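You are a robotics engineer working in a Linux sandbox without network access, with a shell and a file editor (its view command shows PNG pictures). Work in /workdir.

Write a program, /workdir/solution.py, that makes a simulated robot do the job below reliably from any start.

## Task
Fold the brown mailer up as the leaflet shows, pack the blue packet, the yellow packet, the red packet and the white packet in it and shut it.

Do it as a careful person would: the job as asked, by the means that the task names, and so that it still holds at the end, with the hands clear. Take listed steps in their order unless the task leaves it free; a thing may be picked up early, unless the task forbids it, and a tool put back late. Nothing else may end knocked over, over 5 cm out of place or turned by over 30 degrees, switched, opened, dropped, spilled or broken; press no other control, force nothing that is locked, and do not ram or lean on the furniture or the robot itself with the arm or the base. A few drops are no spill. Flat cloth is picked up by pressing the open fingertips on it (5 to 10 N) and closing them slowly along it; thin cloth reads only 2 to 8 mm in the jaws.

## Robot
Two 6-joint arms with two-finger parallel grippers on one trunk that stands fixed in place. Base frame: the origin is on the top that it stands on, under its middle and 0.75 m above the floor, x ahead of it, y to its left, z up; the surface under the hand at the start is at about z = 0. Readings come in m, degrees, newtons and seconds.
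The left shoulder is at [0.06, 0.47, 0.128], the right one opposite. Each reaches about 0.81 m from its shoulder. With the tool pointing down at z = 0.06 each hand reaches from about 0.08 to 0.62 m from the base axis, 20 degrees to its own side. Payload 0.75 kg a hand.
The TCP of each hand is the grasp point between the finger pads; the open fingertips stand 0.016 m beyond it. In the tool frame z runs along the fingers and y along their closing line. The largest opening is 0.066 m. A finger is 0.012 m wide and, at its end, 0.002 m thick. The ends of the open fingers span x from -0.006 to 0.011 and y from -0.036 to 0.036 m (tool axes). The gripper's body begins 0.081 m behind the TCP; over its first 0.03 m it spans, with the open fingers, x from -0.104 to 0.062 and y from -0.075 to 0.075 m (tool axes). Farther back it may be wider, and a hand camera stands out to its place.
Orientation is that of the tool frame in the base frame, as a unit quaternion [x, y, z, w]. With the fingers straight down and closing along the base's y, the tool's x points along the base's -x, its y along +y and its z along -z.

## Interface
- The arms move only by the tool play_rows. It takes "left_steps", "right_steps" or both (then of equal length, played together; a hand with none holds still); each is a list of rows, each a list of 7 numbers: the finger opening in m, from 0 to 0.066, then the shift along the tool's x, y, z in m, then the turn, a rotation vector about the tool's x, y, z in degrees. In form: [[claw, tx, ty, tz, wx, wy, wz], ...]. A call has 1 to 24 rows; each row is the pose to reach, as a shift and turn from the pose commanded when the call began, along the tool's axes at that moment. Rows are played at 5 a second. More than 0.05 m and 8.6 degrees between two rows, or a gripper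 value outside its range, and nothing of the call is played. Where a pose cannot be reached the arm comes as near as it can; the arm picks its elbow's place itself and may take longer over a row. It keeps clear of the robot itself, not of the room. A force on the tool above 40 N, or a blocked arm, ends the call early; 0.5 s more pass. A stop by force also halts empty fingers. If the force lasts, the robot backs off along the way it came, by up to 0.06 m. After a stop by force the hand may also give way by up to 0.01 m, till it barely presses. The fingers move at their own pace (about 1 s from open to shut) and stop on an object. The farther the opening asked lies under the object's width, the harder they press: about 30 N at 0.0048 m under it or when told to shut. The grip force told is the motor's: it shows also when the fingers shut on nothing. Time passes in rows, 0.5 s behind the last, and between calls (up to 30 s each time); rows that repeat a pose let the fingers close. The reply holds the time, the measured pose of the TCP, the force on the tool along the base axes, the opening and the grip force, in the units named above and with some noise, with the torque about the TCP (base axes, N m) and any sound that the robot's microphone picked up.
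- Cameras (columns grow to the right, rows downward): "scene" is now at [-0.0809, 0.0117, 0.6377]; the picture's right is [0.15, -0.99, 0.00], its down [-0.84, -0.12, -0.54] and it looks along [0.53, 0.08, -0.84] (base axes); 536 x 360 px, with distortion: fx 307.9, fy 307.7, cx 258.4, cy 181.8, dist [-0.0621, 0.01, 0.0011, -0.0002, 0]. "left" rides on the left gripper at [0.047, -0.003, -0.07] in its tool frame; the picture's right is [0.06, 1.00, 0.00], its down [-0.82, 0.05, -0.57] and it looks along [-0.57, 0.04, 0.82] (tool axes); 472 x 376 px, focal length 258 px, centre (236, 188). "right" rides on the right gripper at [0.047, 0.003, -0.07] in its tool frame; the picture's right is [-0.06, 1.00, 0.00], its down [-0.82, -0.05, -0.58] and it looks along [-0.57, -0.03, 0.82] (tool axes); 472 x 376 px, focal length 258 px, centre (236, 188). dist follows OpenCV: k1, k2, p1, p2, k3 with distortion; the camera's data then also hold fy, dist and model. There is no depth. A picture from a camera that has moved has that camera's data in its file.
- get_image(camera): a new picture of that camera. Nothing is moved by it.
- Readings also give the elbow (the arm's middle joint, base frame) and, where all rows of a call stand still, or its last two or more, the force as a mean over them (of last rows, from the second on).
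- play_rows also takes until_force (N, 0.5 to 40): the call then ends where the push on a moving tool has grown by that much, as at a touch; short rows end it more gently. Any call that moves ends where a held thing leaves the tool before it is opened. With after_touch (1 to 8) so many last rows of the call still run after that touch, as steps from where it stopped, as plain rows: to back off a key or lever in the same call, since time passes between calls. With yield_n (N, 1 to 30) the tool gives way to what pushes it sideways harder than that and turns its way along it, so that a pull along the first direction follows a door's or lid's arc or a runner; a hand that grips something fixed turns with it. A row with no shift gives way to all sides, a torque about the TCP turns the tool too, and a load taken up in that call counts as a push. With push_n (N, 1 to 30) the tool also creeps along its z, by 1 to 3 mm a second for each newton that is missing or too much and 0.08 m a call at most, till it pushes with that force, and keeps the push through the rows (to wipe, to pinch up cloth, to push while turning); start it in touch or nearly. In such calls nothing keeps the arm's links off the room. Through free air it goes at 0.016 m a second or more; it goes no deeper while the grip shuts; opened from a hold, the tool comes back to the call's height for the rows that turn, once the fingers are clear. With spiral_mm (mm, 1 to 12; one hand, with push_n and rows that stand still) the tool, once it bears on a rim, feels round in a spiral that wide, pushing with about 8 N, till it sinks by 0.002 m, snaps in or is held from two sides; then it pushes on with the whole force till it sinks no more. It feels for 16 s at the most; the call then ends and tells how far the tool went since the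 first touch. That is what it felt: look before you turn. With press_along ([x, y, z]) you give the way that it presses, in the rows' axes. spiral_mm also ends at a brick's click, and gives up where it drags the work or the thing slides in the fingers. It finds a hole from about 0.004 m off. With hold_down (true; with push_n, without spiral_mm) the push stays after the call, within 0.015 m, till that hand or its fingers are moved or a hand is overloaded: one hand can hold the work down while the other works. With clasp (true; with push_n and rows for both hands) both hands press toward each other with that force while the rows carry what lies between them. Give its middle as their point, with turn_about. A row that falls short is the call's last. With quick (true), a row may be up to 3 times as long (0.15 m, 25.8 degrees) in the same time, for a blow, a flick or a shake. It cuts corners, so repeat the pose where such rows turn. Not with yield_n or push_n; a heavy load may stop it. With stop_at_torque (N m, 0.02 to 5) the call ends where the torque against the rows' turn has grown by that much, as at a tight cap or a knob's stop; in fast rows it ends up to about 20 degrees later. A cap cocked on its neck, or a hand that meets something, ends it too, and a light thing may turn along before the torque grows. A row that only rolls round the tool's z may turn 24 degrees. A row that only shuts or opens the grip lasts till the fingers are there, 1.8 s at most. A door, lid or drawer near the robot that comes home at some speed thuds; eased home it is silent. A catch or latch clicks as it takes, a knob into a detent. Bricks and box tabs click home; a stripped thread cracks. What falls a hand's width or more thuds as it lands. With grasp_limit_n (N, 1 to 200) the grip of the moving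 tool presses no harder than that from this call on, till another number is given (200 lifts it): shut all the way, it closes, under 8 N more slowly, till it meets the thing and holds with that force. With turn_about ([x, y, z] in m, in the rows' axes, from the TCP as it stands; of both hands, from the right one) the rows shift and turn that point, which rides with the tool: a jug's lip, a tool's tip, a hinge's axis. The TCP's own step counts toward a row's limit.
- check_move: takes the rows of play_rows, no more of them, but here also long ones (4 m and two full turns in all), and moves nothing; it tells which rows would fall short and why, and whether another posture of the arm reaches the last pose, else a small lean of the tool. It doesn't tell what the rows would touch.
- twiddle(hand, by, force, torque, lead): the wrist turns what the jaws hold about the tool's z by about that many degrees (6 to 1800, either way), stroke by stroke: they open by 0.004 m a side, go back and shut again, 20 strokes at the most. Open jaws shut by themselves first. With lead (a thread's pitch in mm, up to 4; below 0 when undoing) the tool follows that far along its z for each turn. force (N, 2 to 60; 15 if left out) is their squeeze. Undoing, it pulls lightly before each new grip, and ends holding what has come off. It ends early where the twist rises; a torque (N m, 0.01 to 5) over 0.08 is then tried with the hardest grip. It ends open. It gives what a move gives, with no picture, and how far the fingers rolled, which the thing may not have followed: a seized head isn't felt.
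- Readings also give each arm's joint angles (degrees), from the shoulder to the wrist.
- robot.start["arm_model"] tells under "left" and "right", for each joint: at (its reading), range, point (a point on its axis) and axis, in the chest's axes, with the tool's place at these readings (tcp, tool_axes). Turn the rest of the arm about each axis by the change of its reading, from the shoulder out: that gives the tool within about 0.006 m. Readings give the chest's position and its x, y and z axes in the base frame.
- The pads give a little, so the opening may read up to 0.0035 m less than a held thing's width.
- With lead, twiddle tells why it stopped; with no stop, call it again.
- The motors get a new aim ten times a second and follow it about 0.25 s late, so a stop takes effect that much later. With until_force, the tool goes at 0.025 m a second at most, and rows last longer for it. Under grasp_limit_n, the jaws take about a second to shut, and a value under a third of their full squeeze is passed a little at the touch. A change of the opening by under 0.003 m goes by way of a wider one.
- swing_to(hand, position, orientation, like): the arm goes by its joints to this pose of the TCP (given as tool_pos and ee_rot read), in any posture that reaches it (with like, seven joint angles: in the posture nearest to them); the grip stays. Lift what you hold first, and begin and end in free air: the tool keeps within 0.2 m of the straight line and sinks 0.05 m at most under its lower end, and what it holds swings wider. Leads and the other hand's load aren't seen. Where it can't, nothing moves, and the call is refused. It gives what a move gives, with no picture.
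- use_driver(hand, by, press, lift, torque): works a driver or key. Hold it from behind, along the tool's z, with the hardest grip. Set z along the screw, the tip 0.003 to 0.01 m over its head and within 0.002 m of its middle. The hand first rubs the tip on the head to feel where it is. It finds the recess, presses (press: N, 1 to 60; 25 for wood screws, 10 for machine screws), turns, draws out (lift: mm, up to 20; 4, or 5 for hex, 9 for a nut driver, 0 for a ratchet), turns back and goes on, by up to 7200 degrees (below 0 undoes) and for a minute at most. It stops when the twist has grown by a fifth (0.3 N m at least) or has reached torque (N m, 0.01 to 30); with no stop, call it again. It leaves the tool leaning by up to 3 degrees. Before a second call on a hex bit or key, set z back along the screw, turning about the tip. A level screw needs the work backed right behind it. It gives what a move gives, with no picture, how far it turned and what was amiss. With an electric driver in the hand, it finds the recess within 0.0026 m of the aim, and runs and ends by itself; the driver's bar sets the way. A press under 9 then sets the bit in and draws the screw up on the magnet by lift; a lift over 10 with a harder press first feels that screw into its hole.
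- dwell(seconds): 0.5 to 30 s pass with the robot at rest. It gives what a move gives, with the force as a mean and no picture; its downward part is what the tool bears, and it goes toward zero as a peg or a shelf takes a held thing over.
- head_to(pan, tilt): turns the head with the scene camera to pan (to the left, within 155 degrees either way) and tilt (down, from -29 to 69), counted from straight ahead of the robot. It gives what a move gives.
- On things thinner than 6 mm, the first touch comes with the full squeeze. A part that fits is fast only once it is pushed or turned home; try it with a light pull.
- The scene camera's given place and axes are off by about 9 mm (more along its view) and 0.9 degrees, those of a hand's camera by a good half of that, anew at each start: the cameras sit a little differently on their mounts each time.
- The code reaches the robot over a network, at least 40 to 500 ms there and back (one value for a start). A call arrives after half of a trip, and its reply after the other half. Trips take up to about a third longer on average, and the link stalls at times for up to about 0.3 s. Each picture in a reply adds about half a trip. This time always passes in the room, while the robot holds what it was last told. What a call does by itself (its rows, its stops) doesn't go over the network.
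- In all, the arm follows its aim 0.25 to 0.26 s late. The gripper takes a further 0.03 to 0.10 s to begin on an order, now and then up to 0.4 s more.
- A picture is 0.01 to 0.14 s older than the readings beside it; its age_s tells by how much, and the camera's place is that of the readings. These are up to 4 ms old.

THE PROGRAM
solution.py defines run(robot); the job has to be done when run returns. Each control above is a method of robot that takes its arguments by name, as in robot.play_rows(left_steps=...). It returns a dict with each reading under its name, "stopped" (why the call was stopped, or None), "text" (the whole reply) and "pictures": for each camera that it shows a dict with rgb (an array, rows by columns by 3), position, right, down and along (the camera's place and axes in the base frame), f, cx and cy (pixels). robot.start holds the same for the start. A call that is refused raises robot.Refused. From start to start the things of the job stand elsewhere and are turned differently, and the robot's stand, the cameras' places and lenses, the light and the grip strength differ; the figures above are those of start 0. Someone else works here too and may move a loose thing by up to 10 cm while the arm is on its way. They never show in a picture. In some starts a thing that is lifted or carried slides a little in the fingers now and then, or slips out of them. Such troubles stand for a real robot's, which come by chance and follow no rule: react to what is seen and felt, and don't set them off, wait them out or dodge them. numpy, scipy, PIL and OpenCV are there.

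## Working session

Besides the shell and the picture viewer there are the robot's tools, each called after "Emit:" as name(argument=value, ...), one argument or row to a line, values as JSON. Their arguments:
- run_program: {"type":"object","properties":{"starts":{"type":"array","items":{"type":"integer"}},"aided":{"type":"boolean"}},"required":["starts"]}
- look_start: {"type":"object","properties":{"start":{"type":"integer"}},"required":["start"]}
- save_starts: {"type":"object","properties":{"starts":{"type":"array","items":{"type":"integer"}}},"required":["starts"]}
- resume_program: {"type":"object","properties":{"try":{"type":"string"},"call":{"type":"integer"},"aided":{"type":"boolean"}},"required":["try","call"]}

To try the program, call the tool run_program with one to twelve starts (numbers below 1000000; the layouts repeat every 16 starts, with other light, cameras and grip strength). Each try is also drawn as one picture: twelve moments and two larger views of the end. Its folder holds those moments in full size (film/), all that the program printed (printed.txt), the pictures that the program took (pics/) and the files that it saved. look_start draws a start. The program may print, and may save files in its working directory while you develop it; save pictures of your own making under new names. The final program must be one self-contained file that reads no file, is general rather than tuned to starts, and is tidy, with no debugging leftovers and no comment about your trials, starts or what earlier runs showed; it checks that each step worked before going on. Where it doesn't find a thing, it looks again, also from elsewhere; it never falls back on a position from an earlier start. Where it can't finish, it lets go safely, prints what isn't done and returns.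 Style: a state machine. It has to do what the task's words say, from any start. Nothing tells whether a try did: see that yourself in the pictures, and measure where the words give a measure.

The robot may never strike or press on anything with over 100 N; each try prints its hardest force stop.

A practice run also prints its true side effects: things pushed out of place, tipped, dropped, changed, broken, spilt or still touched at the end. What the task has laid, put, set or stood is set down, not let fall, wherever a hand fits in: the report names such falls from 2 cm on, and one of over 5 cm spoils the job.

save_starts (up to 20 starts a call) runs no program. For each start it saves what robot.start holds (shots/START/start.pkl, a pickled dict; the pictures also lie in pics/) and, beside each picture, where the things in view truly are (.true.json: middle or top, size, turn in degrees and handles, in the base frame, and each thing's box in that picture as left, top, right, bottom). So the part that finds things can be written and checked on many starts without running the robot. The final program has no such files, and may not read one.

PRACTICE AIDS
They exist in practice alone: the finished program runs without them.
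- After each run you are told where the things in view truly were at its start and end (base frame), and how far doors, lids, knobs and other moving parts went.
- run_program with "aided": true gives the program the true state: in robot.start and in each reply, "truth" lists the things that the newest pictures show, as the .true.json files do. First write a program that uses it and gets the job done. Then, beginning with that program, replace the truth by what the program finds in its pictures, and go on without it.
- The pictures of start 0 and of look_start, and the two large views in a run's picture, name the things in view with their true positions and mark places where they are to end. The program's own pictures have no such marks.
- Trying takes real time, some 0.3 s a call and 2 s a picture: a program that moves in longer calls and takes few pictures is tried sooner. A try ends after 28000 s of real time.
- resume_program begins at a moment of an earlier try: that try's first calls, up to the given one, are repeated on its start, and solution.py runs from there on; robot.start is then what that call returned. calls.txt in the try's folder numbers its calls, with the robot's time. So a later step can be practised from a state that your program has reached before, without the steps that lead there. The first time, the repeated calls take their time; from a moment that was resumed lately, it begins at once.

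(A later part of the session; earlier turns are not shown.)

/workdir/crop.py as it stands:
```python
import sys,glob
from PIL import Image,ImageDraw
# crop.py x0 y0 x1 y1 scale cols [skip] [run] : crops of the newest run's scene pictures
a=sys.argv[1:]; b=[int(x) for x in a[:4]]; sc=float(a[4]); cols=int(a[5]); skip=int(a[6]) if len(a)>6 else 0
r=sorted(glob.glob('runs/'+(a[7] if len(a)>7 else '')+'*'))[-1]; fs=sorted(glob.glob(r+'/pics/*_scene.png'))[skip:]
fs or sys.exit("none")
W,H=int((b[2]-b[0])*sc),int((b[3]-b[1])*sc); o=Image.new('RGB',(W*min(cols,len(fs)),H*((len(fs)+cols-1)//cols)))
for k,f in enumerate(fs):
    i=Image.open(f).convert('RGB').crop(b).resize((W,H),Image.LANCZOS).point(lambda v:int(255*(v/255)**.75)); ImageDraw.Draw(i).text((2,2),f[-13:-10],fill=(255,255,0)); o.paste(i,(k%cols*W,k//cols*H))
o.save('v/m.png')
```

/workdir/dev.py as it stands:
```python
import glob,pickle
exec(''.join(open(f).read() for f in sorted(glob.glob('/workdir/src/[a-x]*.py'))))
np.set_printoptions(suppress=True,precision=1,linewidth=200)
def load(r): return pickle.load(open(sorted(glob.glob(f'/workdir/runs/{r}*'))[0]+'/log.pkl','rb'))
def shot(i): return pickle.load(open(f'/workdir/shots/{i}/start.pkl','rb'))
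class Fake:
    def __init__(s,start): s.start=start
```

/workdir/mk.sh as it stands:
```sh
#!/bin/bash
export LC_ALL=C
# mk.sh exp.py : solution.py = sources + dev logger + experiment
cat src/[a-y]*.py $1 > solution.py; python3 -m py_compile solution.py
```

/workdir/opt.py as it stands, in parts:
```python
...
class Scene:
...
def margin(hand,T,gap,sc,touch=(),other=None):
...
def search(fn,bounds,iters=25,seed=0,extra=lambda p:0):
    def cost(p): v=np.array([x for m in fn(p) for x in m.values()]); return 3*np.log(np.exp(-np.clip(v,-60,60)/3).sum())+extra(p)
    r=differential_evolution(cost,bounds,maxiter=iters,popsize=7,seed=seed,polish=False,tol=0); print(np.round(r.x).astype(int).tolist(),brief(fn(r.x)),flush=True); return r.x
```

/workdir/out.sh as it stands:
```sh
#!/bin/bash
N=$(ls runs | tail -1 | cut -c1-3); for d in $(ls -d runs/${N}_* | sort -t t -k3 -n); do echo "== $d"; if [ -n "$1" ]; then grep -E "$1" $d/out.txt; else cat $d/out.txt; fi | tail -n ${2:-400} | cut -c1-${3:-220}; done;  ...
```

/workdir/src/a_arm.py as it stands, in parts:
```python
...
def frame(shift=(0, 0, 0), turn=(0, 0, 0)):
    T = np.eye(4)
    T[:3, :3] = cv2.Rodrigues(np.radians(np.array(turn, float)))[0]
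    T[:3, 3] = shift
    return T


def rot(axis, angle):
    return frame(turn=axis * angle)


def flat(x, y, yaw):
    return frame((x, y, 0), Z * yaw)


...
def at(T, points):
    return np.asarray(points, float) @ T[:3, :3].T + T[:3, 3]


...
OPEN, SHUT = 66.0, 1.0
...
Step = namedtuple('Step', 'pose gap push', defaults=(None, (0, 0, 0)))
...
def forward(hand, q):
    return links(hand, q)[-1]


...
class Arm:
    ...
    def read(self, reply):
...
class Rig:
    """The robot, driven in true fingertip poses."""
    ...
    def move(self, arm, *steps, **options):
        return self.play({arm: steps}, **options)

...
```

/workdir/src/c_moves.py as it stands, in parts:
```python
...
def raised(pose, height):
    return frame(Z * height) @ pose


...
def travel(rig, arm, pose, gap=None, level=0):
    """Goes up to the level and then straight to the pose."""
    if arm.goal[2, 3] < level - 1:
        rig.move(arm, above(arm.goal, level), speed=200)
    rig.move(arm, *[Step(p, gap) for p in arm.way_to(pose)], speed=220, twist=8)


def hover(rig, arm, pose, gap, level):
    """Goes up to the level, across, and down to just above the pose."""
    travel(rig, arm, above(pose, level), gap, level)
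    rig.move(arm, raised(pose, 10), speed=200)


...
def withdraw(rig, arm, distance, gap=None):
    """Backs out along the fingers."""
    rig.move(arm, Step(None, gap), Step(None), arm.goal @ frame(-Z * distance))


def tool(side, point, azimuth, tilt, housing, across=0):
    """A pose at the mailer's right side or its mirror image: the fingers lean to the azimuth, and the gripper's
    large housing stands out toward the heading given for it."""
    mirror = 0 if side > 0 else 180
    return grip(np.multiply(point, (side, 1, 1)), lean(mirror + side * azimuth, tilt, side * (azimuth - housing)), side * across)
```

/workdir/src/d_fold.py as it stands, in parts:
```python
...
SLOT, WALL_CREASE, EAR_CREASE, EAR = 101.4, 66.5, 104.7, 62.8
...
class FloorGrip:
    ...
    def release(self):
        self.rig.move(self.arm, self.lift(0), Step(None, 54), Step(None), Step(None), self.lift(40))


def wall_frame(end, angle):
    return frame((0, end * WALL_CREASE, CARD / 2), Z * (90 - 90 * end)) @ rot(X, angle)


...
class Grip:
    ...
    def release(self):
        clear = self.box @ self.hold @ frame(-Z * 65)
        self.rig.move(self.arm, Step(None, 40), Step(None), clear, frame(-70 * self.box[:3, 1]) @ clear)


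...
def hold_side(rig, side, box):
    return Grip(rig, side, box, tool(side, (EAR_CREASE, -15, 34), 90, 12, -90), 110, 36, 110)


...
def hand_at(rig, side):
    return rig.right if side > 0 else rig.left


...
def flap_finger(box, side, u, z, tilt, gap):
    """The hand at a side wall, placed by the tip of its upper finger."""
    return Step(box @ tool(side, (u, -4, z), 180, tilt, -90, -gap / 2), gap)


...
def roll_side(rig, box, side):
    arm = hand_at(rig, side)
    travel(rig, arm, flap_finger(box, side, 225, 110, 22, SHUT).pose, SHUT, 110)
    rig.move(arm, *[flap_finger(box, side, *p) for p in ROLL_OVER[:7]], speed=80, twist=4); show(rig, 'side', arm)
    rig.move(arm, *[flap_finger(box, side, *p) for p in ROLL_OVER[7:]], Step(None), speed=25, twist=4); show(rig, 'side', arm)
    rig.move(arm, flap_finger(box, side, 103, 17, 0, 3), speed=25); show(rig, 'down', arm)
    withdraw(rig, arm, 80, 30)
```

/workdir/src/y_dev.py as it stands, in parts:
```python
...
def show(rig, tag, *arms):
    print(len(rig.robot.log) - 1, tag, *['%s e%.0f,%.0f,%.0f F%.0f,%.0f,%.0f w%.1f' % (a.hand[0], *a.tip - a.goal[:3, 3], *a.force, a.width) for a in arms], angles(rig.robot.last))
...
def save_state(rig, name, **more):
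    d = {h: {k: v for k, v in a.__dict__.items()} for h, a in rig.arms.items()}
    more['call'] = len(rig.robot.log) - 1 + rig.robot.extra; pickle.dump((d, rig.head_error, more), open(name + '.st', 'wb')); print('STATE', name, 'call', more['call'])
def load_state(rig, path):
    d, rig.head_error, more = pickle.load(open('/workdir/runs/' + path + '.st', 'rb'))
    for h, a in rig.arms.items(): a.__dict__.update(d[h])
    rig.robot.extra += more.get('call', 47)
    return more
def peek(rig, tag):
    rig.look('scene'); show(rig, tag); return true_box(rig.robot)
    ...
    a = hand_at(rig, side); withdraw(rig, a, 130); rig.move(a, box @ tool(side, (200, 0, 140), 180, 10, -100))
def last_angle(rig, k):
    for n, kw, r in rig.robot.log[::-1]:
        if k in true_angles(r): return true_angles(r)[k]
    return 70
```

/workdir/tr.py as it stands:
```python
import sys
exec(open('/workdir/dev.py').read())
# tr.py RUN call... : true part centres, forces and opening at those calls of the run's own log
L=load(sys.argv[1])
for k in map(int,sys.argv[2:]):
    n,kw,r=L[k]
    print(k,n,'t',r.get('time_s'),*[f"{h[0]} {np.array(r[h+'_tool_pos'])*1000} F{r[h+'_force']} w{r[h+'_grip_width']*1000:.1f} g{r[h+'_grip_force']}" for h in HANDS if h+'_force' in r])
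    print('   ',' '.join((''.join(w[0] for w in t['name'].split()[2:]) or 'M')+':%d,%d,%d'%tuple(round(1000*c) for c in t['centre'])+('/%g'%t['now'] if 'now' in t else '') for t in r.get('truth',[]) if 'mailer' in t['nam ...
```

```bash
cd /workdir && python3 tr.py 061_start0 10 11 12 13 | cut -c1-170; python3 tr.py 060_start0 10 11 | cut -c1-170
```

```text
10 play_rows t 332.3 l [236.3 329.3  48. ] F[1.6, -0.8, 5.2] w65.9 g0.0 r [228.2 -11.7  46.8] F[-0.5, 0.9, 3.5] w8.5 g30.0
    M:254,88,2 riw:256,-14,34/96.7 row:256,-20,33/89.7 rwt:256,-17,65/83.7 liw:251,297,2/0.1 lwt:251,263,2/0.2 low:252,228,2/0 fw:186,87,33/86.9 rlw:334,-31,131/0.1 lfe:2
11 play_rows t 333.2 l [237.  328.8  37.7] F[2.1, 1.8, 6.0] w65.9 g0.1 r [226.8 -14.6  50.1] F[4.8, 14.8, -2.5] w10.7 g0.5
    M:253,86,2 riw:254,-16,34/95.6 row:254,-23,33/89.6 rwt:254,-19,65/83.7 liw:251,295,2/0 lwt:251,261,2/0.2 low:252,226,2/0.2 fw:185,85,33/86.9 rlw:332,-34,131/0.1 lfe:2
12 play_rows t 334.2 l [238.  299.6  36.6] F[-7.1, 5.2, 2.4] w65.9 g0.1 r [227.  -15.3  50.3] F[3.9, 13.5, -2.4] w8.5 g29.7
    M:252,87,5 riw:254,-16,34/96.2 row:254,-23,33/89.6 rwt:254,-20,65/84.2 liw:248,296,15/0.4 lwt:249,261,13/0.5 low:250,227,11/1.3 lfe:211,196,41/77.1 lbe:290,195,41/82.
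13 play_rows t 335.0 l [237.8 297.9  36.8] F[-5.2, 3.6, 1.5] w65.9 g0.0 r [226.5 -13.2  48.9] F[-4.7, -16.0, 9.8] w8.5 g29.5
    M:252,86,2 riw:254,-15,34/95.9 row:254,-22,33/90.4 rwt:254,-18,65/84.6 liw:248,294,13/1.9 lwt:249,261,8/2.2 low:249,226,4/5.1 lfe:211,197,33/77.1 lbe:289,196,34/82.4 
10 play_rows t 332.5 l [242.5 323.6  56. ] F[2.3, 1.0, 5.3] w65.9 g0.1 r [227.4 -12.3  47.4] F[0.4, 2.5, 5.3] w8.5 g30.5
    M:254,87,2 riw:256,-15,34/96.4 row:256,-21,33/89.7 rwt:256,-18,65/84 liw:251,297,2/0.1 lwt:251,262,2/0.2 low:252,227,2/-0 fw:186,86,33/86.9 rlw:334,-32,131/0.1 lfe:21
11 play_rows t 333.4 l [242.5 321.8  45.6] F[1.6, 1.5, 4.5] w65.9 g0.1 r [227.2 -15.4  49.4] F[3.8, 15.5, -3.6] w8.5 g30.1
    M:254,87,10 riw:256,-17,35/96.4 row:256,-23,34/89.6 rwt:256,-22,66/84 liw:250,296,25/0.1 lwt:250,262,23/0.2 low:251,227,20/-0 fw:185,84,41/86.9 rlw:333,-41,130/0.1 lf
```

```bash
cd /workdir && python3 - <<'E'
s=open('src/d_fold.py').read()
s=s.replace("tool(side, (EAR_CREASE, -15, 34), 90, 12, -90)","tool(side, (EAR_CREASE, -28, 34), 90, 15, -90)")
s=s.replace('''    rig.move(arm, flap_finger(box, side, 103, 17, 0, 3), speed=25); show(rig, 'down', arm)
    withdraw(rig, arm, 80, 30)
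''','''    rig.move(arm, *[flap_finger(box, side, *p) for p in ((103, 21, 0, 3), (99, 16, 0, 11), (90, 14, 0, 29))], Step(None), speed=25); show(rig, 'down', arm)
    withdraw(rig, arm, 75)


def seat_side(rig, box, side):
    """Presses the rolled wall's top, so that its tabs sink fully into the floor."""
    arm, pose = hand_at(rig, side), box @ tool(side, (103, -4, 65), 180, 0, -90)
    hover(rig, arm, pose, 5, 85)
    rig.move(arm, Step(None), pose, Step(pose, None, -10 * Z), Step(pose, None, -10 * Z), speed=40); show(rig, 'seat', arm)
    rig.move(arm, raised(pose, 30))
''')
open('src/d_fold.py','w').write(s)
E
cat > src/f_lid.py <<'E'


# ---------------------------------------------------------------- the lid

WALL, LID, WING_CREASE = 62.9, 129.6, 96.8


def lid_frame(wall, lid):
    """At the lid's hinge: y runs along the lid and z out of its inner face."""
    return wall_frame(1, wall) @ frame(Y * WALL, X * lid)


def fold_wing(rig, box, side, hinge):
    """Sweeps the wing round with one finger and pinches it against the lid, so that it stays square."""
    def fingers(u, ahead, gap):
        return Step(box @ hinge @ rot(X, -90) @ tool(side, (u, gap / 2 - ahead, 80), 180, 65, 180), gap)

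    def sweep(angle):
        u, _, ahead = at(rot(Y, -angle), (40, 0, -4))
        return fingers(WING_CREASE + u, ahead, max(ahead, 4) + np.interp(angle, (60, 110, 180), (10, 4, 1)))

    arm = hand_at(rig, side)
    travel(rig, arm, fingers(185, -18, 14).pose, 14, 120)
    rig.move(arm, fingers(138, -18, 14), *[sweep(a) for a in np.linspace(0, 120, 7)], speed=80); show(rig, 'wing', arm)
    rig.move(arm, *[sweep(a) for a in np.linspace(130, 180, 6)], Step(None), speed=60); show(rig, 'wing', arm)
    rig.move(arm, *[sweep(a) for a in np.linspace(165, 85, 6)], fingers(150, 40, 48))


def crease_flap(rig, box, hinge):
    """Takes the upright tuck flap in the left hand and bends it forward."""
    def hold(angle):
        return box @ hinge @ rot(X, angle / 20) @ frame(Y * LID, X * (angle - 90)) @ tool(-1, (30, 0, 14), 180, 35, 180)

    arm = rig.left
    travel(rig, arm, hold(0) @ frame(-Z * 85), 50, 280)
    rig.move(arm, hold(0), Step(None, 0), Step(None), Step(None)); show(rig, 'flap', arm)
    rig.move(arm, *[hold(a) for a in np.linspace(10, 100, 10)], twist=5); show(rig, 'flap', arm)
    rig.move(arm, *[hold(a) for a in (80, 65, 50)])
    withdraw(rig, arm, 80, 30)


def back_up(rig, box, wall):
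    """Sets the right fingertips behind the back wall, so that the mailer cannot slide away."""
    pose = box @ tool(1, at(wall_frame(1, wall), (45, 48, -5)), 208, 50, 165)
    away = frame(12 * box[:3, 1]) @ pose
    travel(rig, rig.right, frame(110 * box[:3, 0] + 50 * Z) @ away, SHUT, 100)
    rig.move(rig.right, away)
    rig.move(rig.right, pose, speed=40); show(rig, 'backed', rig.right)


# The lid's and the flap's angle, and the azimuth and tilt of the finger that leads them.
TUCK = [(0, 60, 150, 25), (12, 85, 140, 30), (30, 100, 135, 35), (50, 110, 130, 42), (62, 112, 130, 45), (74, 104, 130, 45)]


def tuck_flap(rig, box, wall, lid, flap):
    def finger(lid, flap, azimuth, tilt, off=0):
        F = lid_frame(wall, lid) @ frame(Y * LID, X * flap)
        return box @ tool(-1, at(F, (-35, 30, -5 - off)), azimuth, tilt, 180)

    arm = rig.left
    travel(rig, arm, finger(lid, flap, 180, 25, 45), SHUT, 260)
    rig.move(arm, finger(lid, flap, 180, 25))
    for p in TUCK: rig.move(arm, finger(*p), speed=60); show(rig, 'tuck', arm)
    rig.move(arm, finger(*TUCK[-1], 20))


def press_lid(rig, box, wall):
    def finger(lid, force=0):
        return Step(box @ tool(-1, at(lid_frame(wall, lid), (-10, 112, -5)), 150, 25, 180), SHUT, -Z * force)

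    travel(rig, rig.left, finger(52).pose, SHUT, 150)
    rig.move(rig.left, finger(70), finger(82), finger(180 - wall), finger(181 - wall, 3), speed=60); show(rig, 'pressed', rig.left)
    rig.move(rig.left, finger(60))
E
cat > ex/e23.py <<'E'
def main(robot):
    rig = Rig(robot); L, R = rig.left, rig.right; box = load_state(rig, '061_start0/tray')['box']
    seat_side(rig, box, -1); box = peek(rig, 'start')
    H = lambda: lid_frame(last_angle(rig, 'bw', 86), last_angle(rig, 'l', 0))
    fold_wing(rig, box, -1, H()); withdraw(rig, R, 70, 40); box = peek(rig, 'wing')
    g = hold_side(rig, -1, box); box = peek(rig, 'held'); fold_wing(rig, box, 1, H()); g.release(); box = peek(rig, 'wings')
    g = hold_side(rig, 1, box); box = peek(rig, 'held'); save_state(rig, 'wings', box=box); crease_flap(rig, box, H()); g.release(); box = peek(rig, 'creased'); save_state(rig, 'creased', box=box)
    back_up(rig, box, 86); box = peek(rig, 'backed'); tuck_flap(rig, box, 86, last_angle(rig, 'l', 0), last_angle(rig, 'tf', 45)); peek(rig, 'tucked'); press_lid(rig, box, 86); peek(rig, 'shut')
E
sed -i 's/def last_angle(rig, k):/def last_angle(rig, k, d=70):/; s/^    return 70$/    return d/' src/y_dev.py
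python3 dry.py ex/e23.py "dict(back=87,front=87)"; ./mk.sh ex/e23.py
```

```text
[('travel', 625), ('fold_wing', 910), ('main', 5)] {'l body:flap': 6, 'l finger:wingL': -2}
[('fold_wing', 911), ('main', 5)] {'l finger:wingL': -8}
[('fold_wing', 912), ('main', 5)] {'l finger:lid': -32, 'l body:wingL': 0, 'l finger:wingL': -16}
[('fold_wing', 913), ('main', 5)] {'l finger:lid': -8, 'l body:wingL': -1, 'l finger:wingL': -4}
[('travel', 625), ('__init__', 718), ('hold_side', 744), ('main', 6)] {'l finger:wingL': -10}
[('fold_wing', 911), ('main', 6)] {'r finger:wingR': -8}
[('fold_wing', 912), ('main', 6)] {'r finger:lid': -32, 'r body:wingR': 0, 'r finger:wingR': -16}
[('fold_wing', 913), ('main', 6)] {'r finger:lid': -8, 'r body:wingR': -1, 'r finger:wingR': -4}
[('travel', 625), ('__init__', 718), ('hold_side', 744), ('main', 7)] {'r finger:wingR': -10}
[('crease_flap', 923), ('main', 7)] {'l finger:flap': -36}
[('crease_flap', 924), ('main', 7)] {'l finger:flap': -40}
[('withdraw', 646), ('crease_flap', 926), ('main', 7)] {'l finger:flap': -6}
[('release', 736), ('main', 7)] {'right pole': 4}
[('travel', 624), ('back_up', 933), ('main', 8)] {'right pole': 4}
[('travel', 625), ('back_up', 933), ('main', 8)] {'right pole': 17, 'r finger:wingR': 0, 'right leaflet': 2}
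[('back_up', 934), ('main', 8)] {'right leaflet': -18, 'r body:wingR': -4, 'r body:lid': 1}
[('back_up', 935), ('main', 8)] {'r body:lid': -1, 'r body:wingR': -4, 'right leaflet': -12, 'r finger:lid': -3, 'r finger:wingR': -2}
[('travel', 625), ('tuck_flap', 948), ('main', 8)] {'l finger:flap': -10}
[('tuck_flap', 949), ('main', 8)] {'l finger:flap': -23}
```

```bash
cd /workdir && cat > o2.py <<'E'
exec(open('/workdir/opt.py').read())
box=flat(242,80,-90); sc=Scene(box,{'back':87,'front':87,('wing',1):90,('wing',-1):90,'flap':45,('outer',1):90,('top',1):90,('inner',1):90,('back ear',1):90,('front ear',1):90})
for u in (45,65):
  def fn(p): return [margin('right',box@tool(1,at(wall_frame(1,87),(u,p[3],-5)),*p[:3]),1,sc,['back'])]
  search(fn,[(180,260),(30,85),(60,220),(38,50)],25)
E
python3 o2.py
```

```text
[209, 57, 187, 40] {'finger:lid': 8, 'leaflet': 9, 'finger:back earR': 11, 'finger:wingR': 13, 'finger:outerR': 15}
[218, 50, 179, 44] {'leaflet': 9, 'finger:lid': 10, 'finger:back earR': 11, 'finger:wingR': 12, 'q2': 16}
```

```bash
cd /workdir && python3 - <<'E'
s=open('src/f_lid.py').read()
s=s.replace("(45, 48, -5)), 208, 50, 165)","(55, 42, -5)), 212, 54, 184)").replace("away = frame(12 * box[:3, 1]) @ pose","away = frame(8 * box[:3, 1]) @ pose").replace("frame(110 * box[:3, 0] + 50 * Z) @ away","frame(100 * box[:3, 0] + 50 * Z) @ away")
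open('src/f_lid.py','w').write(s)
s=open('src/d_fold.py').read()
s=s.replace("frame(-70 * self.box[:3, 1]) @ clear)","frame(self.box[:3, :3] @ (60 * self.side, -max(clear[2, 3] - 130, 0) / 2, 0)) @ clear)")
open('src/d_fold.py','w').write(s)
s=open('ex/e23.py').read()
s=s.replace("withdraw(rig, R, 70, 40);","withdraw(rig, R, 70, 40); rig.move(R, frame(-60 * Y) @ R.goal);")
open('ex/e23.py','w').write(s)
E
python3 dry.py ex/e23.py "{'back':87,'front':87,('wing',1):90,('wing',-1):90}" | grep -v -E "fold_wing|_flap"; ./mk.sh ex/e23.py
```

```text
[('travel', 625), ('hover', 630), ('seat_side', 860), ('main', 3)] {'l body:wingL': 0, 'l finger:wingL': 3}
[('hover', 631), ('seat_side', 860), ('main', 3)] {'l body:wingL': -1, 'l finger:wingL': 3}
[('seat_side', 861), ('main', 3)] {'l body:wingL': -2, 'l finger:wingL': 3}
[('seat_side', 862), ('main', 3)] {'l body:wingL': -1, 'l finger:wingL': 3}
[('withdraw', 646), ('main', 5)] {'r body:wingR': 5}
[('travel', 625), ('back_up', 933), ('main', 8)] {'right leaflet': -6}
[('back_up', 934), ('main', 8)] {'right leaflet': -27}
[('back_up', 935), ('main', 8)] {'right leaflet': -19}
```

Emit:
resume_program(
  try="061_start0",
  call=214,
  aided=true,
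)

```text
start 0: the program ran to its end; ended at 384 s after 21 calls; force stops 1, the hardest at 49 N; side effects: sample box left dust is still touched; sample box does not stay where it was left; picture: runs/062_start0/film.png
truly, at the start (base frame, m): brown mailer middle [0.141, 0.218, 0.002], turned -96.0 degrees; blue packet middle [0.536, 0.188, 0.008], turned -158.0 degrees; brown mailer inside top [0.145, 0.217, 0.003], turned -96.0 degrees; yellow packet middle [0.277, -0.032, 0.008], turned -87.0 degrees; red packet middle [0.482, 0.345, 0.008], turned 49.0 degrees; white packet middle [0.112, -0.126, 0.008], turned -33.0 degrees; leaflet middle [0.494, -0.56, 0.133], turned -90.0 degrees; large grey hook middle [0.301, -0.376, 0.005], turned -10.0 degrees; brown mailer left back ear middle [0.251, 0.342, 0.002], turned to 0.0 degrees (shut 90.0, open 0.0); brown mailer left lid wing middle [0.348, 0.319, 0.002], turned to 0.0 degrees (shut 90.0, open 0.0); brown mailer left wall top middle [0.158, 0.392, 0.002], turned to 0.0 degrees (shut 90.0, open 0.0); brown mailer left outer wall middle [0.155, 0.357, 0.002], turned to 0.0 degrees (shut 90.0, open 0.0); brown mailer left inner wall middle [0.162, 0.426, 0.002], turned to 0.0 degrees (shut 90.0, open 0.0); white neck cover middle [0.275, -0.26, 0.007], turned -78.0 degrees; brown mailer back wall middle [0.239, 0.208, 0.002], turned to -0.0 degrees (shut 90.0, open 0.0); brown mailer lid middle [0.335, 0.199, 0.002], turned to -0.0 degrees (shut 90.0, open 0.0)
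truly, at the end (base frame, m): brown mailer middle [0.145, 0.043, 0.022], turned -39.0 degrees; blue packet middle [0.536, 0.188, 0.008], turned -158.0 degrees; brown mailer inside top [0.147, 0.046, 0.022], turned -39.0 degrees; red packet middle [0.482, 0.345, 0.008], turned 49.0 degrees; white packet middle [0.196, -0.307, 0.016], turned 180.0 degrees; brown mailer right front ear middle [0.209, -0.045, 0.065], turned to 89.6 degrees (shut 90.0, open 0.0); brown mailer right wall top middle [0.239, -0.009, 0.082], turned to 85.0 degrees (shut 90.0, open 0.0); brown mailer right outer wall middle [0.235, -0.018, 0.052], turned to 89.6 degrees (shut 90.0, open 0.0); brown mailer right inner wall middle [0.23, -0.014, 0.053], turned to 94.3 degrees (shut 90.0, open 0.0); brown mailer left lid wing middle [0.085, 0.159, 0.122], turned to 15.5 degrees (shut 90.0, open 0.0); brown mailer lid middle [0.182, 0.089, 0.122], turned to 37.9 degrees (shut 90.0, open 0.0); brown mailer back wall middle [0.191, 0.099, 0.032], turned to 90.6 degrees (shut 90.0, open 0.0); brown mailer right lid wing middle [0.275, 0.012, 0.124], turned to -1.5 degrees (shut 90.0, open 0.0); brown mailer left wall top middle [0.075, 0.124, 0.082], turned to 95.0 degrees (shut 90.0, open 0.0); brown mailer left inner wall middle [0.072, 0.114, 0.052], turned to 84.4 degrees (shut 90.0, open 0.0); brown mailer left outer wall middle [0.067, 0.119, 0.052], turned to 89.6 degrees (shut 90.0, open 0.0)
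truly, parts that move: brown mailer left back ear turns from 90 (shut) to 0 (open) degrees: 0 at the start, 0 to 90.4 on the way, 89.6 at the end; brown mailer left lid wing turns from 90 (shut) to 0 (open) degrees: 0 at the start, 0 to 19.4 on the way, 15.5 at the end; brown mailer left wall top turns from 90 (shut) to 0 (open) degrees: 0 at the start, 0 to 96.1 on the way, 95 at the end; brown mailer left outer wall turns from 90 (shut) to 0 (open) degrees: 0 at the start, 0 to 90.3 on the way, 89.6 at the end; brown mailer left inner wall turns from 90 (shut) to 0 (open) degrees: 0 at the start, 0 to 109.9 on the way, 84.4 at the end; brown mailer back wall turns from 90 (shut) to 0 (open) degrees: -0 at the start, -0 to 91.2 on the way, 90.6 at the end; brown mailer lid turns from 90 (shut) to 0 (open) degrees: -0 at the start, -0.5 to 40.6 on the way, 37.9 at the end; brown mailer right outer wall turns from 90 (shut) to 0 (open) degrees: 89.6 at the start, 89.6 to 90.4 on the way, 89.6 at the end
```

```bash
cd /workdir && ./out.sh . 40; python3 crop.py 190 50 450 260 1.3 3 3
```

```text
== runs/062_start0
TEXT 3 ['heard: click, click']
3 seat l e0,-1,1 F0,-1,15 w5.6 M251,91,2/-89/0 bw=86 fw=86 liw=98 low=90 lwt=81 riw=96 row=90 rwt=84
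5 start 
8 wing l e6,4,0 F-4,7,1 w39.6 M246,91,4/-87/1 bw=91 l=11 llw=19
9 wing l e1,1,-3 F-7,4,1 w5.6 M246,91,2/-87/0 l=3 llw=10
13 wing M242,92,2/-85/0 l=2 riw=95
STOP 15 stopped in row 4 (left hand): the force on the tool passed its limit at 49 N (the readings are from after the stop); the commanded pose is now the measured one
EXC Trouble('stopped in row 4 (left hand): the force on the tool passed its limit at 49 N (the readings are from after the stop); the commanded pose is now the measured one') [('main', 1044), ('hold_side', 744), ('__init
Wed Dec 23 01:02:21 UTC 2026
```

```bash
cd /workdir && python3 - <<'E'
s=open('src/f_lid.py').read()
s=s.replace("(u, gap / 2 - ahead, 80), 180, 65, 180)","(u, gap / 2 - ahead, 66), 180, 70, 180)")
s=s.replace('''(40, 0, -4))
        return fingers(WING_CREASE + u, ahead, max(ahead, 4) + np.interp(angle, (60, 110, 180), (10, 4, 1)))''','''(np.interp(angle, (40, 140), (46, 40)), 0, -3))
        give = np.interp(angle, (0, 15, 70, 120), (8, 14, 12, 2))
        return fingers(WING_CREASE + u, ahead + give, ahead + give + np.interp(angle, (60, 110, 180), (9, 3, -1)))''')
s=s.replace("fingers(138, -18, 14)","fingers(142, -18, 14)").replace("np.linspace(0, 120, 7)], speed=80)","np.linspace(0, 120, 9)], speed=80)").replace("fingers(150, 40, 48))","fingers(165, 40, 48))")
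open('src/f_lid.py','w').write(s)
E
./mk.sh ex/e23.py
```

```text
(no output)
```

Emit:
resume_program(
  try="061_start0",
  call=214,
  aided=true,
)

```text
start 0: the program ran to its end; ended at 423 s after 36 calls; force stops 0; side effects: sample box flap is still touched; picture: runs/063_start0/film.png
truly, at the start (base frame, m): brown mailer middle [0.141, 0.218, 0.002], turned -96.0 degrees; blue packet middle [0.536, 0.188, 0.008], turned -158.0 degrees; brown mailer inside top [0.145, 0.217, 0.003], turned -96.0 degrees; yellow packet middle [0.277, -0.032, 0.008], turned -87.0 degrees; red packet middle [0.482, 0.345, 0.008], turned 49.0 degrees; white packet middle [0.112, -0.126, 0.008], turned -33.0 degrees; leaflet middle [0.494, -0.56, 0.133], turned -90.0 degrees; large grey hook middle [0.301, -0.376, 0.005], turned -10.0 degrees; brown mailer left back ear middle [0.251, 0.342, 0.002], turned to 0.0 degrees (shut 90.0, open 0.0); brown mailer left lid wing middle [0.348, 0.319, 0.002], turned to 0.0 degrees (shut 90.0, open 0.0); brown mailer left wall top middle [0.158, 0.392, 0.002], turned to 0.0 degrees (shut 90.0, open 0.0); brown mailer left outer wall middle [0.155, 0.357, 0.002], turned to 0.0 degrees (shut 90.0, open 0.0); brown mailer left inner wall middle [0.162, 0.426, 0.002], turned to 0.0 degrees (shut 90.0, open 0.0); white neck cover middle [0.275, -0.26, 0.007], turned -78.0 degrees; brown mailer back wall middle [0.239, 0.208, 0.002], turned to -0.0 degrees (shut 90.0, open 0.0); brown mailer lid middle [0.335, 0.199, 0.002], turned to -0.0 degrees (shut 90.0, open 0.0)
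truly, at the end (base frame, m): brown mailer middle [0.165, 0.162, 0.004], turned -122.0 degrees; blue packet middle [0.536, 0.188, 0.008], turned -158.0 degrees; brown mailer inside top [0.168, 0.16, 0.006], turned -122.0 degrees; yellow packet middle [0.385, -0.276, 0.008], turned -88.0 degrees; red packet middle [0.482, 0.345, 0.008], turned 49.0 degrees; white packet middle [0.196, -0.307, 0.016], turned 180.0 degrees; brown mailer tuck flap middle [0.166, 0.161, 0.208], turned to 46.4 degrees (shut 90.0, open 0.0); brown mailer lid middle [0.203, 0.139, 0.132], turned to 12.5 degrees (shut 90.0, open 0.0); brown mailer right lid wing middle [0.134, 0.04, 0.132], turned to 15.0 degrees (shut 90.0, open 0.0); brown mailer right outer wall middle [0.107, 0.071, 0.036], turned to 89.6 degrees (shut 90.0, open 0.0); brown mailer back wall middle [0.22, 0.128, 0.039], turned to 91.2 degrees (shut 90.0, open 0.0); brown mailer right wall top middle [0.107, 0.074, 0.068], turned to 84.3 degrees (shut 90.0, open 0.0); brown mailer left wall top middle [0.218, 0.253, 0.068], turned to 81.6 degrees (shut 90.0, open 0.0); brown mailer left inner wall middle [0.217, 0.249, 0.037], turned to 97.7 degrees (shut 90.0, open 0.0); brown mailer left outer wall middle [0.221, 0.255, 0.036], turned to 89.6 degrees (shut 90.0, open 0.0); brown mailer left front ear middle [0.186, 0.273, 0.035], turned to 89.6 degrees (shut 90.0, open 0.0)
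truly, parts that move: brown mailer left back ear turns from 90 (shut) to 0 (open) degrees: 0 at the start, 0 to 0 on the way, 0 at the end; brown mailer left lid wing turns from 90 (shut) to 0 (open) degrees: 0 at the start, 0 to 172 on the way, 89.4 at the end; brown mailer left wall top turns from 90 (shut) to 0 (open) degrees: 0 at the start, 0 to 81.6 on the way, 81.6 at the end; brown mailer left outer wall turns from 90 (shut) to 0 (open) degrees: 0 at the start, 0 to 90.4 on the way, 89.6 at the end; brown mailer left inner wall turns from 90 (shut) to 0 (open) degrees: 0 at the start, 0 to 103.4 on the way, 97.7 at the end; brown mailer back wall turns from 90 (shut) to 0 (open) degrees: -0 at the start, -0 to 91.2 on the way, 91.2 at the end; brown mailer lid turns from 90 (shut) to 0 (open) degrees: -0 at the start, -2.3 to 12.6 on the way, 12.5 at the end; brown mailer right inner wall turns from 90 (shut) to 0 (open) degrees: 96.1 at the start, 95 to 96.1 on the way, 95 at the end
```

```bash
cd /workdir && ./out.sh . 40; python3 crop.py 190 50 450 260 1.3 3 3
```

```text
== runs/063_start0
TEXT 3 ['heard: click, click']
3 seat l e0,-1,1 F-0,-2,15 w5.6 M251,91,2/-89/0 bw=86 fw=86 liw=98 low=90 lwt=81 riw=96 row=90 rwt=84
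5 start 
8 wing l e0,1,-1 F-8,5,3 w41.4 M245,91,2/-87/0 llw=119
9 wing l e4,4,-1 F-9,9,5 w5.9 M250,90,3/-89/1 l=-2 llw=172
13 wing M251,90,2/-89/0 l=-1 llw=90 riw=95
15 grip l e-1,-1,-1 F-0,0,4 w8.5 M250,93,2/-90/0
16 held 
19 wing r e19,-12,-2 F-4,-14,3 w41.1 M247,92,4/-91/1 bw=91 l=11 rlw=21
20 wing r e10,-6,-1 F-6,-13,5 w3.0 M250,94,4/-89/1 l=4 rlw=29
23 wings M248,92,2/-90/0 l=1 rlw=16
25 grip r e0,-0,-3 F0,4,4 w0.0 M147,174,2/-122/0 llw=89
26 held 
STATE wings call 244
29 flap l e-0,-0,0 F2,-0,5 w1.9 M146,174,2/-121/0 l=2 tf=-1
TEXT 30 ['left hand out of reach, approached as far as the arm can: row 19 (row 19: joint 6 at its end (1 is at the shoulder); short by 0.004 m and 4.0 degrees)']
EXC Trouble('a pose was out of reach') [('main', 1046), ('crease_flap', 925), ('move', 263), ('play', 286)]
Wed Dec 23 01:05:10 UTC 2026
```

```bash
cd /workdir && python3 - <<'E'
s=open('src/f_lid.py').read()
a=s.index("    def fingers("); b=s.index("def crease_flap")
s=s[:a]+'''    def fingers(u, ahead, gap, push=0 * Z):
        lid = box @ hinge
        return Step(lid @ rot(X, -90) @ tool(side, (u, gap / 2 - ahead, 64), 180, 70, 180), gap, lid[:3, :3] @ (push * (side, 1, 1)))

    def sweep(angle, load=1):
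        u, _, ahead = at(rot(Y, -angle), (np.interp(angle, (50, 140), (47, 40)), 0, -3))
        ahead += load * np.interp(angle, (0, 15, 70, 120), (8, 15, 12, 2))
        push = load * np.interp(angle, (60, 120, 160), (2.2, 3, 0)) * rot(Y, -angle)[:3, 2]
        return fingers(WING_CREASE + u, ahead, ahead + np.interp(angle, (60, 110, 180), (9, 3, -1)), push)

    arm = hand_at(rig, side)
    travel(rig, arm, fingers(185, -18, 14).pose, 14, 120)
    rig.move(arm, fingers(143, -18, 14), *[sweep(a) for a in np.linspace(0, 45, 4)], speed=80); show(rig, 'wing', arm)
    rig.move(arm, *[sweep(a) for a in np.linspace(60, 120, 5)], speed=80); show(rig, 'wing', arm)
    rig.move(arm, *[sweep(a) for a in np.linspace(130, 180, 6)], Step(None), speed=60); show(rig, 'wing', arm)
    rig.move(arm, *[sweep(a, 0) for a in np.linspace(165, 85, 6)], fingers(165, 40, 48))


'''+s[b:]
open('src/f_lid.py','w').write(s)
s=open('ex/e23.py').read()
s=s.replace("box = peek(rig, 'held'); fold_wing","box = peek(rig, 'held'); save_state(rig, 'wing', box=box); fold_wing").replace("box = peek(rig, 'wings')\n","box = peek(rig, 'wings'); assert last_angle(rig, 'rlw') > 80\n")
open('ex/e23.py','w').write(s)
E
./mk.sh ex/e23.py
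```

```text
(no output)
```

Emit:
resume_program(
  try="061_start0",
  call=214,
  aided=true,
)

```text
start 0: the program ran to its end; ended at 461 s after 62 calls; force stops 0; side effects: sample box back is still touched; sample box flap is still touched; picture: runs/064_start0/film.png
truly, at the start (base frame, m): brown mailer middle [0.141, 0.218, 0.002], turned -96.0 degrees; blue packet middle [0.536, 0.188, 0.008], turned -158.0 degrees; brown mailer inside top [0.145, 0.217, 0.003], turned -96.0 degrees; yellow packet middle [0.277, -0.032, 0.008], turned -87.0 degrees; red packet middle [0.482, 0.345, 0.008], turned 49.0 degrees; white packet middle [0.112, -0.126, 0.008], turned -33.0 degrees; leaflet middle [0.494, -0.56, 0.133], turned -90.0 degrees; large grey hook middle [0.301, -0.376, 0.005], turned -10.0 degrees; brown mailer left back ear middle [0.251, 0.342, 0.002], turned to 0.0 degrees (shut 90.0, open 0.0); brown mailer left lid wing middle [0.348, 0.319, 0.002], turned to 0.0 degrees (shut 90.0, open 0.0); brown mailer left wall top middle [0.158, 0.392, 0.002], turned to 0.0 degrees (shut 90.0, open 0.0); brown mailer left outer wall middle [0.155, 0.357, 0.002], turned to 0.0 degrees (shut 90.0, open 0.0); brown mailer left inner wall middle [0.162, 0.426, 0.002], turned to 0.0 degrees (shut 90.0, open 0.0); white neck cover middle [0.275, -0.26, 0.007], turned -78.0 degrees; brown mailer back wall middle [0.239, 0.208, 0.002], turned to -0.0 degrees (shut 90.0, open 0.0); brown mailer lid middle [0.335, 0.199, 0.002], turned to -0.0 degrees (shut 90.0, open 0.0)
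truly, at the end (base frame, m): brown mailer middle [0.278, 0.117, 0.002], turned -101.0 degrees; blue packet middle [0.536, 0.188, 0.008], turned -158.0 degrees; brown mailer inside top [0.282, 0.116, 0.003], turned -101.0 degrees; yellow packet middle [0.385, -0.276, 0.008], turned -88.0 degrees; white packet middle [0.196, -0.307, 0.016], turned 180.0 degrees; brown mailer tuck flap middle [0.241, 0.125, 0.138], turned to 101.8 degrees (shut 90.0, open 0.0); brown mailer back wall middle [0.342, 0.104, 0.033], turned to 91.2 degrees (shut 90.0, open 0.0); brown mailer right back ear middle [0.292, 0.007, 0.031], turned to 89.6 degrees (shut 90.0, open 0.0); brown mailer lid middle [0.299, 0.113, 0.113], turned to 40.9 degrees (shut 90.0, open 0.0); brown mailer right wall top middle [0.257, 0.014, 0.065], turned to 84.5 degrees (shut 90.0, open 0.0); brown mailer right lid wing middle [0.262, 0.021, 0.098], turned to 89.9 degrees (shut 90.0, open 0.0); brown mailer right outer wall middle [0.256, 0.011, 0.034], turned to 89.6 degrees (shut 90.0, open 0.0); brown mailer front wall middle [0.21, 0.131, 0.033], turned to 85.7 degrees (shut 90.0, open 0.0); brown mailer left wall top middle [0.299, 0.22, 0.065], turned to 81.3 degrees (shut 90.0, open 0.0); brown mailer left inner wall middle [0.298, 0.217, 0.035], turned to 98.0 degrees (shut 90.0, open 0.0); brown mailer left outer wall middle [0.299, 0.224, 0.034], turned to 89.6 degrees (shut 90.0, open 0.0)
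truly, parts that move: brown mailer left back ear turns from 90 (shut) to 0 (open) degrees: 0 at the start, 0 to 0 on the way, 0 at the end; brown mailer left lid wing turns from 90 (shut) to 0 (open) degrees: 0 at the start, 0 to 172 on the way, 90 at the end; brown mailer left wall top turns from 90 (shut) to 0 (open) degrees: 0 at the start, 0 to 82.2 on the way, 81.3 at the end; brown mailer left outer wall turns from 90 (shut) to 0 (open) degrees: 0 at the start, 0 to 90.4 on the way, 89.6 at the end; brown mailer left inner wall turns from 90 (shut) to 0 (open) degrees: 0 at the start, 0 to 103.4 on the way, 98 at the end; brown mailer back wall turns from 90 (shut) to 0 (open) degrees: -0 at the start, -0 to 91.2 on the way, 91.2 at the end; brown mailer lid turns from 90 (shut) to 0 (open) degrees: -0 at the start, -3.3 to 80.9 on the way, 40.9 at the end; brown mailer right inner wall turns from 90 (shut) to 0 (open) degrees: 96.1 at the start, 94.9 to 96.1 on the way, 94.9 at the end
```

```bash
cd /workdir && ./out.sh . 40 | tail -n +5; python3 crop.py 190 50 450 260 1.3 3 6
```

```text
8 wing l e0,1,1 F10,1,-4 w52.9 M242,92,3/-85/1 l=7 llw=32
9 wing l e1,0,-0 F-8,6,2 w41.8 M246,91,2/-87/0 l=-0 llw=118
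10 wing l e3,3,-1 F-8,10,4 w5.9 M249,90,3/-89/1 l=-2 llw=172
14 wing M250,90,2/-89/0 l=-1 llw=90 riw=95
16 grip l e-2,-0,-2 F-1,-1,5 w8.5 M249,94,2/-89/0
17 held 
STATE wing call 235
20 wing r e5,-3,-0 F0,-7,-2 w53.3 M243,91,5/-92/2 bw=88 l=8 rlw=28
21 wing r e4,-2,-2 F-7,-10,1 w42.2 M249,95,5/-89/2 bw=89 l=0 rlw=130
22 wing r e3,-3,-2 F-9,-12,3 w7.4 M253,96,5/-87/2 l=-3 rlw=172
25 wings M253,96,2/-88/0 l=-2 rlw=90
27 grip r e2,1,-2 F0,2,5 w8.5 M254,103,2/-88/0
28 held 
STATE wings call 246
31 flap l e-0,-0,-3 F-0,1,2 w1.9 l=-0
33 flap l e1,0,-0 F0,1,8 w1.9 l=5 tf=98
37 creased M253,103,2/-88/0 l=1 tf=49
STATE creased call 255
41 backed r e1,-1,-0 F14,14,-5 w0.0 
42 backed 
46 tuck l e-0,-1,2 F8,-12,4 w0.0 
47 tuck l e3,0,6 F5,-10,5 w0.0 l=12 tf=53
48 tuck l e-1,-1,9 F2,-6,7 w0.0 bw=91 l=32 tf=55
49 tuck l e-8,-4,4 F-4,-2,8 w0.0 M257,102,2/-87/0 l=57 tf=59
50 tuck l e-8,-3,1 F-3,-3,7 w0.0 M260,103,2/-87/0 l=70 tf=56
51 tuck l e-3,-2,1 F-2,-2,6 w0.0 M260,103,2/-88/0 l=81 tf=52
53 tucked l=74 tf=52
56 pressed l e-7,-0,-2 F-4,2,7 w0.0 M277,117,2/-101/0 l=68 tf=100
58 shut M278,117,2/-101/0 l=41 tf=102
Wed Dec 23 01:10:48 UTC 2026
```

```bash
cd /workdir && python3 - <<'E'
s=open('src/f_lid.py').read()
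s=s.replace("rot(X, angle / 20)","rot(X, -angle / 30)").replace("np.linspace(10, 100, 10)], twist=5)","np.linspace(10, 120, 12)], twist=5)").replace("(80, 65, 50)]","(100, 80, 60)]")
a=s.index("TUCK = "); b=s.index("def press_lid")
s=s[:a]+'''TUCK = [(0, 80, 160, 25), (3, 100, 145, 30), (30, 108, 135, 35), (48, 111, 130, 42), (60, 111, 130, 45), (73, 106, 130, 45)]


def tuck_flap(rig, box, wall, lid, flap):
    def finger(lid, flap, azimuth, tilt, off=0, force=4.5):
        F = lid_frame(wall, lid) @ frame(Y * LID, X * flap)
        return Step(box @ tool(-1, at(F, (-35, 42, -5 - off)), azimuth, tilt, 180), SHUT, force * (box @ F)[:3, 2])

    arm = rig.left
    travel(rig, arm, finger(lid, flap, 180, 25, 45).pose, SHUT, 260)
    rig.move(arm, finger(lid, flap, 180, 25, 0, 0))
    for p in TUCK: rig.move(arm, finger(*p), speed=60); show(rig, 'tuck', arm)
    rig.move(arm, finger(*TUCK[-1], 20, 0))


'''+s[b:]
open('src/f_lid.py','w').write(s)
E
cat > ex/e24.py <<'E'
def main(robot):
    rig = Rig(robot); L, R = rig.left, rig.right; box = load_state(rig, '064_start0/wings')['box']; box = peek(rig, 'start')
    H = lambda: lid_frame(last_angle(rig, 'bw', 86), last_angle(rig, 'l', 0))
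    crease_flap(rig, box, H()); withdraw(rig, R, 70, 40); rig.move(R, frame(-60 * Y) @ R.goal); box = peek(rig, 'creased'); save_state(rig, 'creased', box=box)
    back_up(rig, box, 87); box = peek(rig, 'backed'); tuck_flap(rig, box, 88, last_angle(rig, 'l', 0), last_angle(rig, 'tf', 60)); peek(rig, 'tucked'); press_lid(rig, box, 88); rig.move(R, frame((8, -100, 50)) @ R.goal); peek(rig, 'shut')
E
python3 dry.py ex/e24.py "{'back':87,'front':87,('wing',1):90,('wing',-1):90}" | grep -E "limit|pole|jump|hands"; ./mk.sh ex/e24.py
```

```text
(no output)
```

Emit:
resume_program(
  try="064_start0",
  call=246,
  aided=true,
)

```text
start 0: the program ran to its end; ended at 462 s after 35 calls; force stops 0; side effects: sample box flap is still touched; sample box does not stay where it was left; picture: runs/065_start0/film.png
truly, at the start (base frame, m): brown mailer middle [0.141, 0.218, 0.002], turned -96.0 degrees; blue packet middle [0.536, 0.188, 0.008], turned -158.0 degrees; brown mailer inside top [0.145, 0.217, 0.003], turned -96.0 degrees; yellow packet middle [0.277, -0.032, 0.008], turned -87.0 degrees; red packet middle [0.482, 0.345, 0.008], turned 49.0 degrees; white packet middle [0.112, -0.126, 0.008], turned -33.0 degrees; leaflet middle [0.494, -0.56, 0.133], turned -90.0 degrees; large grey hook middle [0.301, -0.376, 0.005], turned -10.0 degrees; brown mailer left back ear middle [0.251, 0.342, 0.002], turned to 0.0 degrees (shut 90.0, open 0.0); brown mailer left lid wing middle [0.348, 0.319, 0.002], turned to 0.0 degrees (shut 90.0, open 0.0); brown mailer left wall top middle [0.158, 0.392, 0.002], turned to 0.0 degrees (shut 90.0, open 0.0); brown mailer left outer wall middle [0.155, 0.357, 0.002], turned to 0.0 degrees (shut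 90.0, open 0.0); brown mailer left inner wall middle [0.162, 0.426, 0.002], turned to 0.0 degrees (shut 90.0, open 0.0); white neck cover middle [0.275, -0.26, 0.007], turned -78.0 degrees; brown mailer back wall middle [0.239, 0.208, 0.002], turned to -0.0 degrees (shut 90.0, open 0.0); brown mailer lid middle [0.335, 0.199, 0.002], turned to -0.0 degrees (shut 90.0, open 0.0)
truly, at the end (base frame, m): brown mailer middle [0.24, 0.105, 0.006], turned -86.0 degrees; blue packet middle [0.536, 0.188, 0.008], turned -158.0 degrees; brown mailer inside top [0.244, 0.105, 0.008], turned -86.0 degrees; yellow packet middle [0.385, -0.276, 0.008], turned -88.0 degrees; red packet middle [0.482, 0.345, 0.008], turned 49.0 degrees; white packet middle [0.196, -0.307, 0.016], turned 180.0 degrees; brown mailer right lid wing middle [0.305, 0.012, 0.133], turned to 89.9 degrees (shut 90.0, open 0.0); brown mailer lid middle [0.323, 0.11, 0.128], turned to 0.4 degrees (shut 90.0, open 0.0); brown mailer tuck flap middle [0.306, 0.109, 0.206], turned to 68.2 degrees (shut 90.0, open 0.0); brown mailer right back ear middle [0.287, 0.003, 0.035], turned to 89.6 degrees (shut 90.0, open 0.0); brown mailer right wall top middle [0.251, 0.0, 0.07], turned to 84.4 degrees (shut 90.0, open 0.0); brown mailer front wall middle [0.174, 0.101, 0.043], turned to 85.5 degrees (shut 90.0, open 0.0); brown mailer right outer wall middle [0.249, -0.003, 0.038], turned to 89.6 degrees (shut 90.0, open 0.0); brown mailer right inner wall middle [0.249, 0.004, 0.039], turned to 94.9 degrees (shut 90.0, open 0.0); brown mailer left wall top middle [0.238, 0.211, 0.07], turned to 81.2 degrees (shut 90.0, open 0.0); brown mailer back wall middle [0.311, 0.11, 0.033], turned to 86.7 degrees (shut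 90.0, open 0.0)
truly, parts that move: brown mailer left back ear turns from 90 (shut) to 0 (open) degrees: 0 at the start, 0 to 0 on the way, 0 at the end; brown mailer left lid wing turns from 90 (shut) to 0 (open) degrees: 0 at the start, 0 to 90.1 on the way, 89 at the end; brown mailer left wall top turns from 90 (shut) to 0 (open) degrees: 0 at the start, 0 to 82.2 on the way, 81.2 at the end; brown mailer left outer wall turns from 90 (shut) to 0 (open) degrees: 0 at the start, 0 to 90.4 on the way, 89.6 at the end; brown mailer left inner wall turns from 90 (shut) to 0 (open) degrees: 0 at the start, 0 to 103.4 on the way, 98 at the end; brown mailer back wall turns from 90 (shut) to 0 (open) degrees: -0 at the start, -0 to 88.8 on the way, 86.7 at the end; brown mailer lid turns from 90 (shut) to 0 (open) degrees: -0 at the start, -3.3 to 8.2 on the way, 0.4 at the end; brown mailer right inner wall turns from 90 (shut) to 0 (open) degrees: 96.1 at the start, 94.9 to 96.1 on the way, 94.9 at the end
```

```bash
cd /workdir && ./out.sh . 40 | tail -n +3; python3 crop.py 190 50 450 260 1.5 2 3
```

```text
4 flap l e-0,0,-4 F1,0,4 w1.9 
5 flap l e-3,-1,1 F-6,7,8 w1.9 M255,102,2/-89/0 bw=86 l=2 llw=89 tf=114
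10 creased M254,102,2/-89/0 l=1 tf=57
STATE creased call 260
13 backed r e1,1,0 F14,14,-5 w0.0 
14 backed 
18 tuck l e-4,0,-1 F6,-9,5 w0.0 l=3 tf=78
19 tuck l e-0,1,-0 F6,-11,5 w0.0 l=5 tf=96
20 tuck l e8,5,0 F3,-8,3 w0.0 M254,103,2/-89/0 l=-1 tf=58
21 tuck l e11,6,-2 F-0,-1,5 w0.0 
22 tuck l e12,5,-1 F-1,-1,5 w0.0 
23 tuck l e12,6,-1 F-0,-2,4 w0.0 
25 tucked M245,107,9/-86/6
28 pressed l e-1,-1,-1 F-1,-3,8 w0.0 M240,105,2/-86/0 l=6 tf=129
31 shut M240,105,6/-86/4 l=0 tf=68
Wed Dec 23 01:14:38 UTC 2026
```

```bash
cd /workdir && python3 - <<'E'
s=open('src/f_lid.py').read()
a=s.index("# The lid's and the flap's angle"); b=s.index("def press_lid")
s=s[:a]+'''# The lid's and the flap's angle, and how far the hand that leads them leans forward.
TUCK = [(2, 80, 16), (14, 90, 16), (26, 96, 14), (38, 101, 12), (50, 108, 14), (60, 110, 21), (73, 106, 34)]


def tuck_flap(rig, box, wall, lid, flap):
    """One finger bends the flap and leads it into the box; the other keeps the lid from staying behind."""
    def fingers(lid, flap, tilt, off=0, force=4.5):
        F = lid_frame(wall, lid) @ frame(Y * LID, X * flap)
        pose = frame(at(F, (-35, 39, -2.5 - off)), X * tilt) @ tool(-1, (0, 28, 0), 180, 15, 180)
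        return Step(box @ pose, 56, force * (box @ F)[:3, 2])

    arm = rig.left
    travel(rig, arm, fingers(lid, flap, 10, 45).pose, 56, 260)
    rig.move(arm, fingers(lid, flap, 10, 0, 0))
    for p in TUCK: rig.move(arm, fingers(*p), speed=60); show(rig, 'tuck', arm)
    rig.move(arm, Step(None), raised(fingers(*TUCK[-1], 10).pose, 50))


'''+s[b:]
s=s.replace('''    travel(rig, rig.left, finger(52).pose, SHUT, 150)''','''    travel(rig, rig.left, finger(52).pose, SHUT)''')
open('src/f_lid.py','w').write(s)
E
cat > ex/e25.py <<'E'
def main(robot):
    rig = Rig(robot); L, R = rig.left, rig.right; box = load_state(rig, '065_start0/creased')['box']
    back_up(rig, box, 87); box = peek(rig, 'backed'); tuck_flap(rig, box, 88, last_angle(rig, 'l', 0), last_angle(rig, 'tf', 60)); peek(rig, 'tucked'); press_lid(rig, box, 88); rig.move(R, frame((8, -100, 50)) @ R.goal); peek(rig, 'shut')
E
python3 dry.py ex/e25.py "{'back':87,'front':87,('wing',1):90,('wing',-1):90}" | grep -E "limit|pole|jump|hands"; ./mk.sh ex/e25.py
```

```text
(no output)
```

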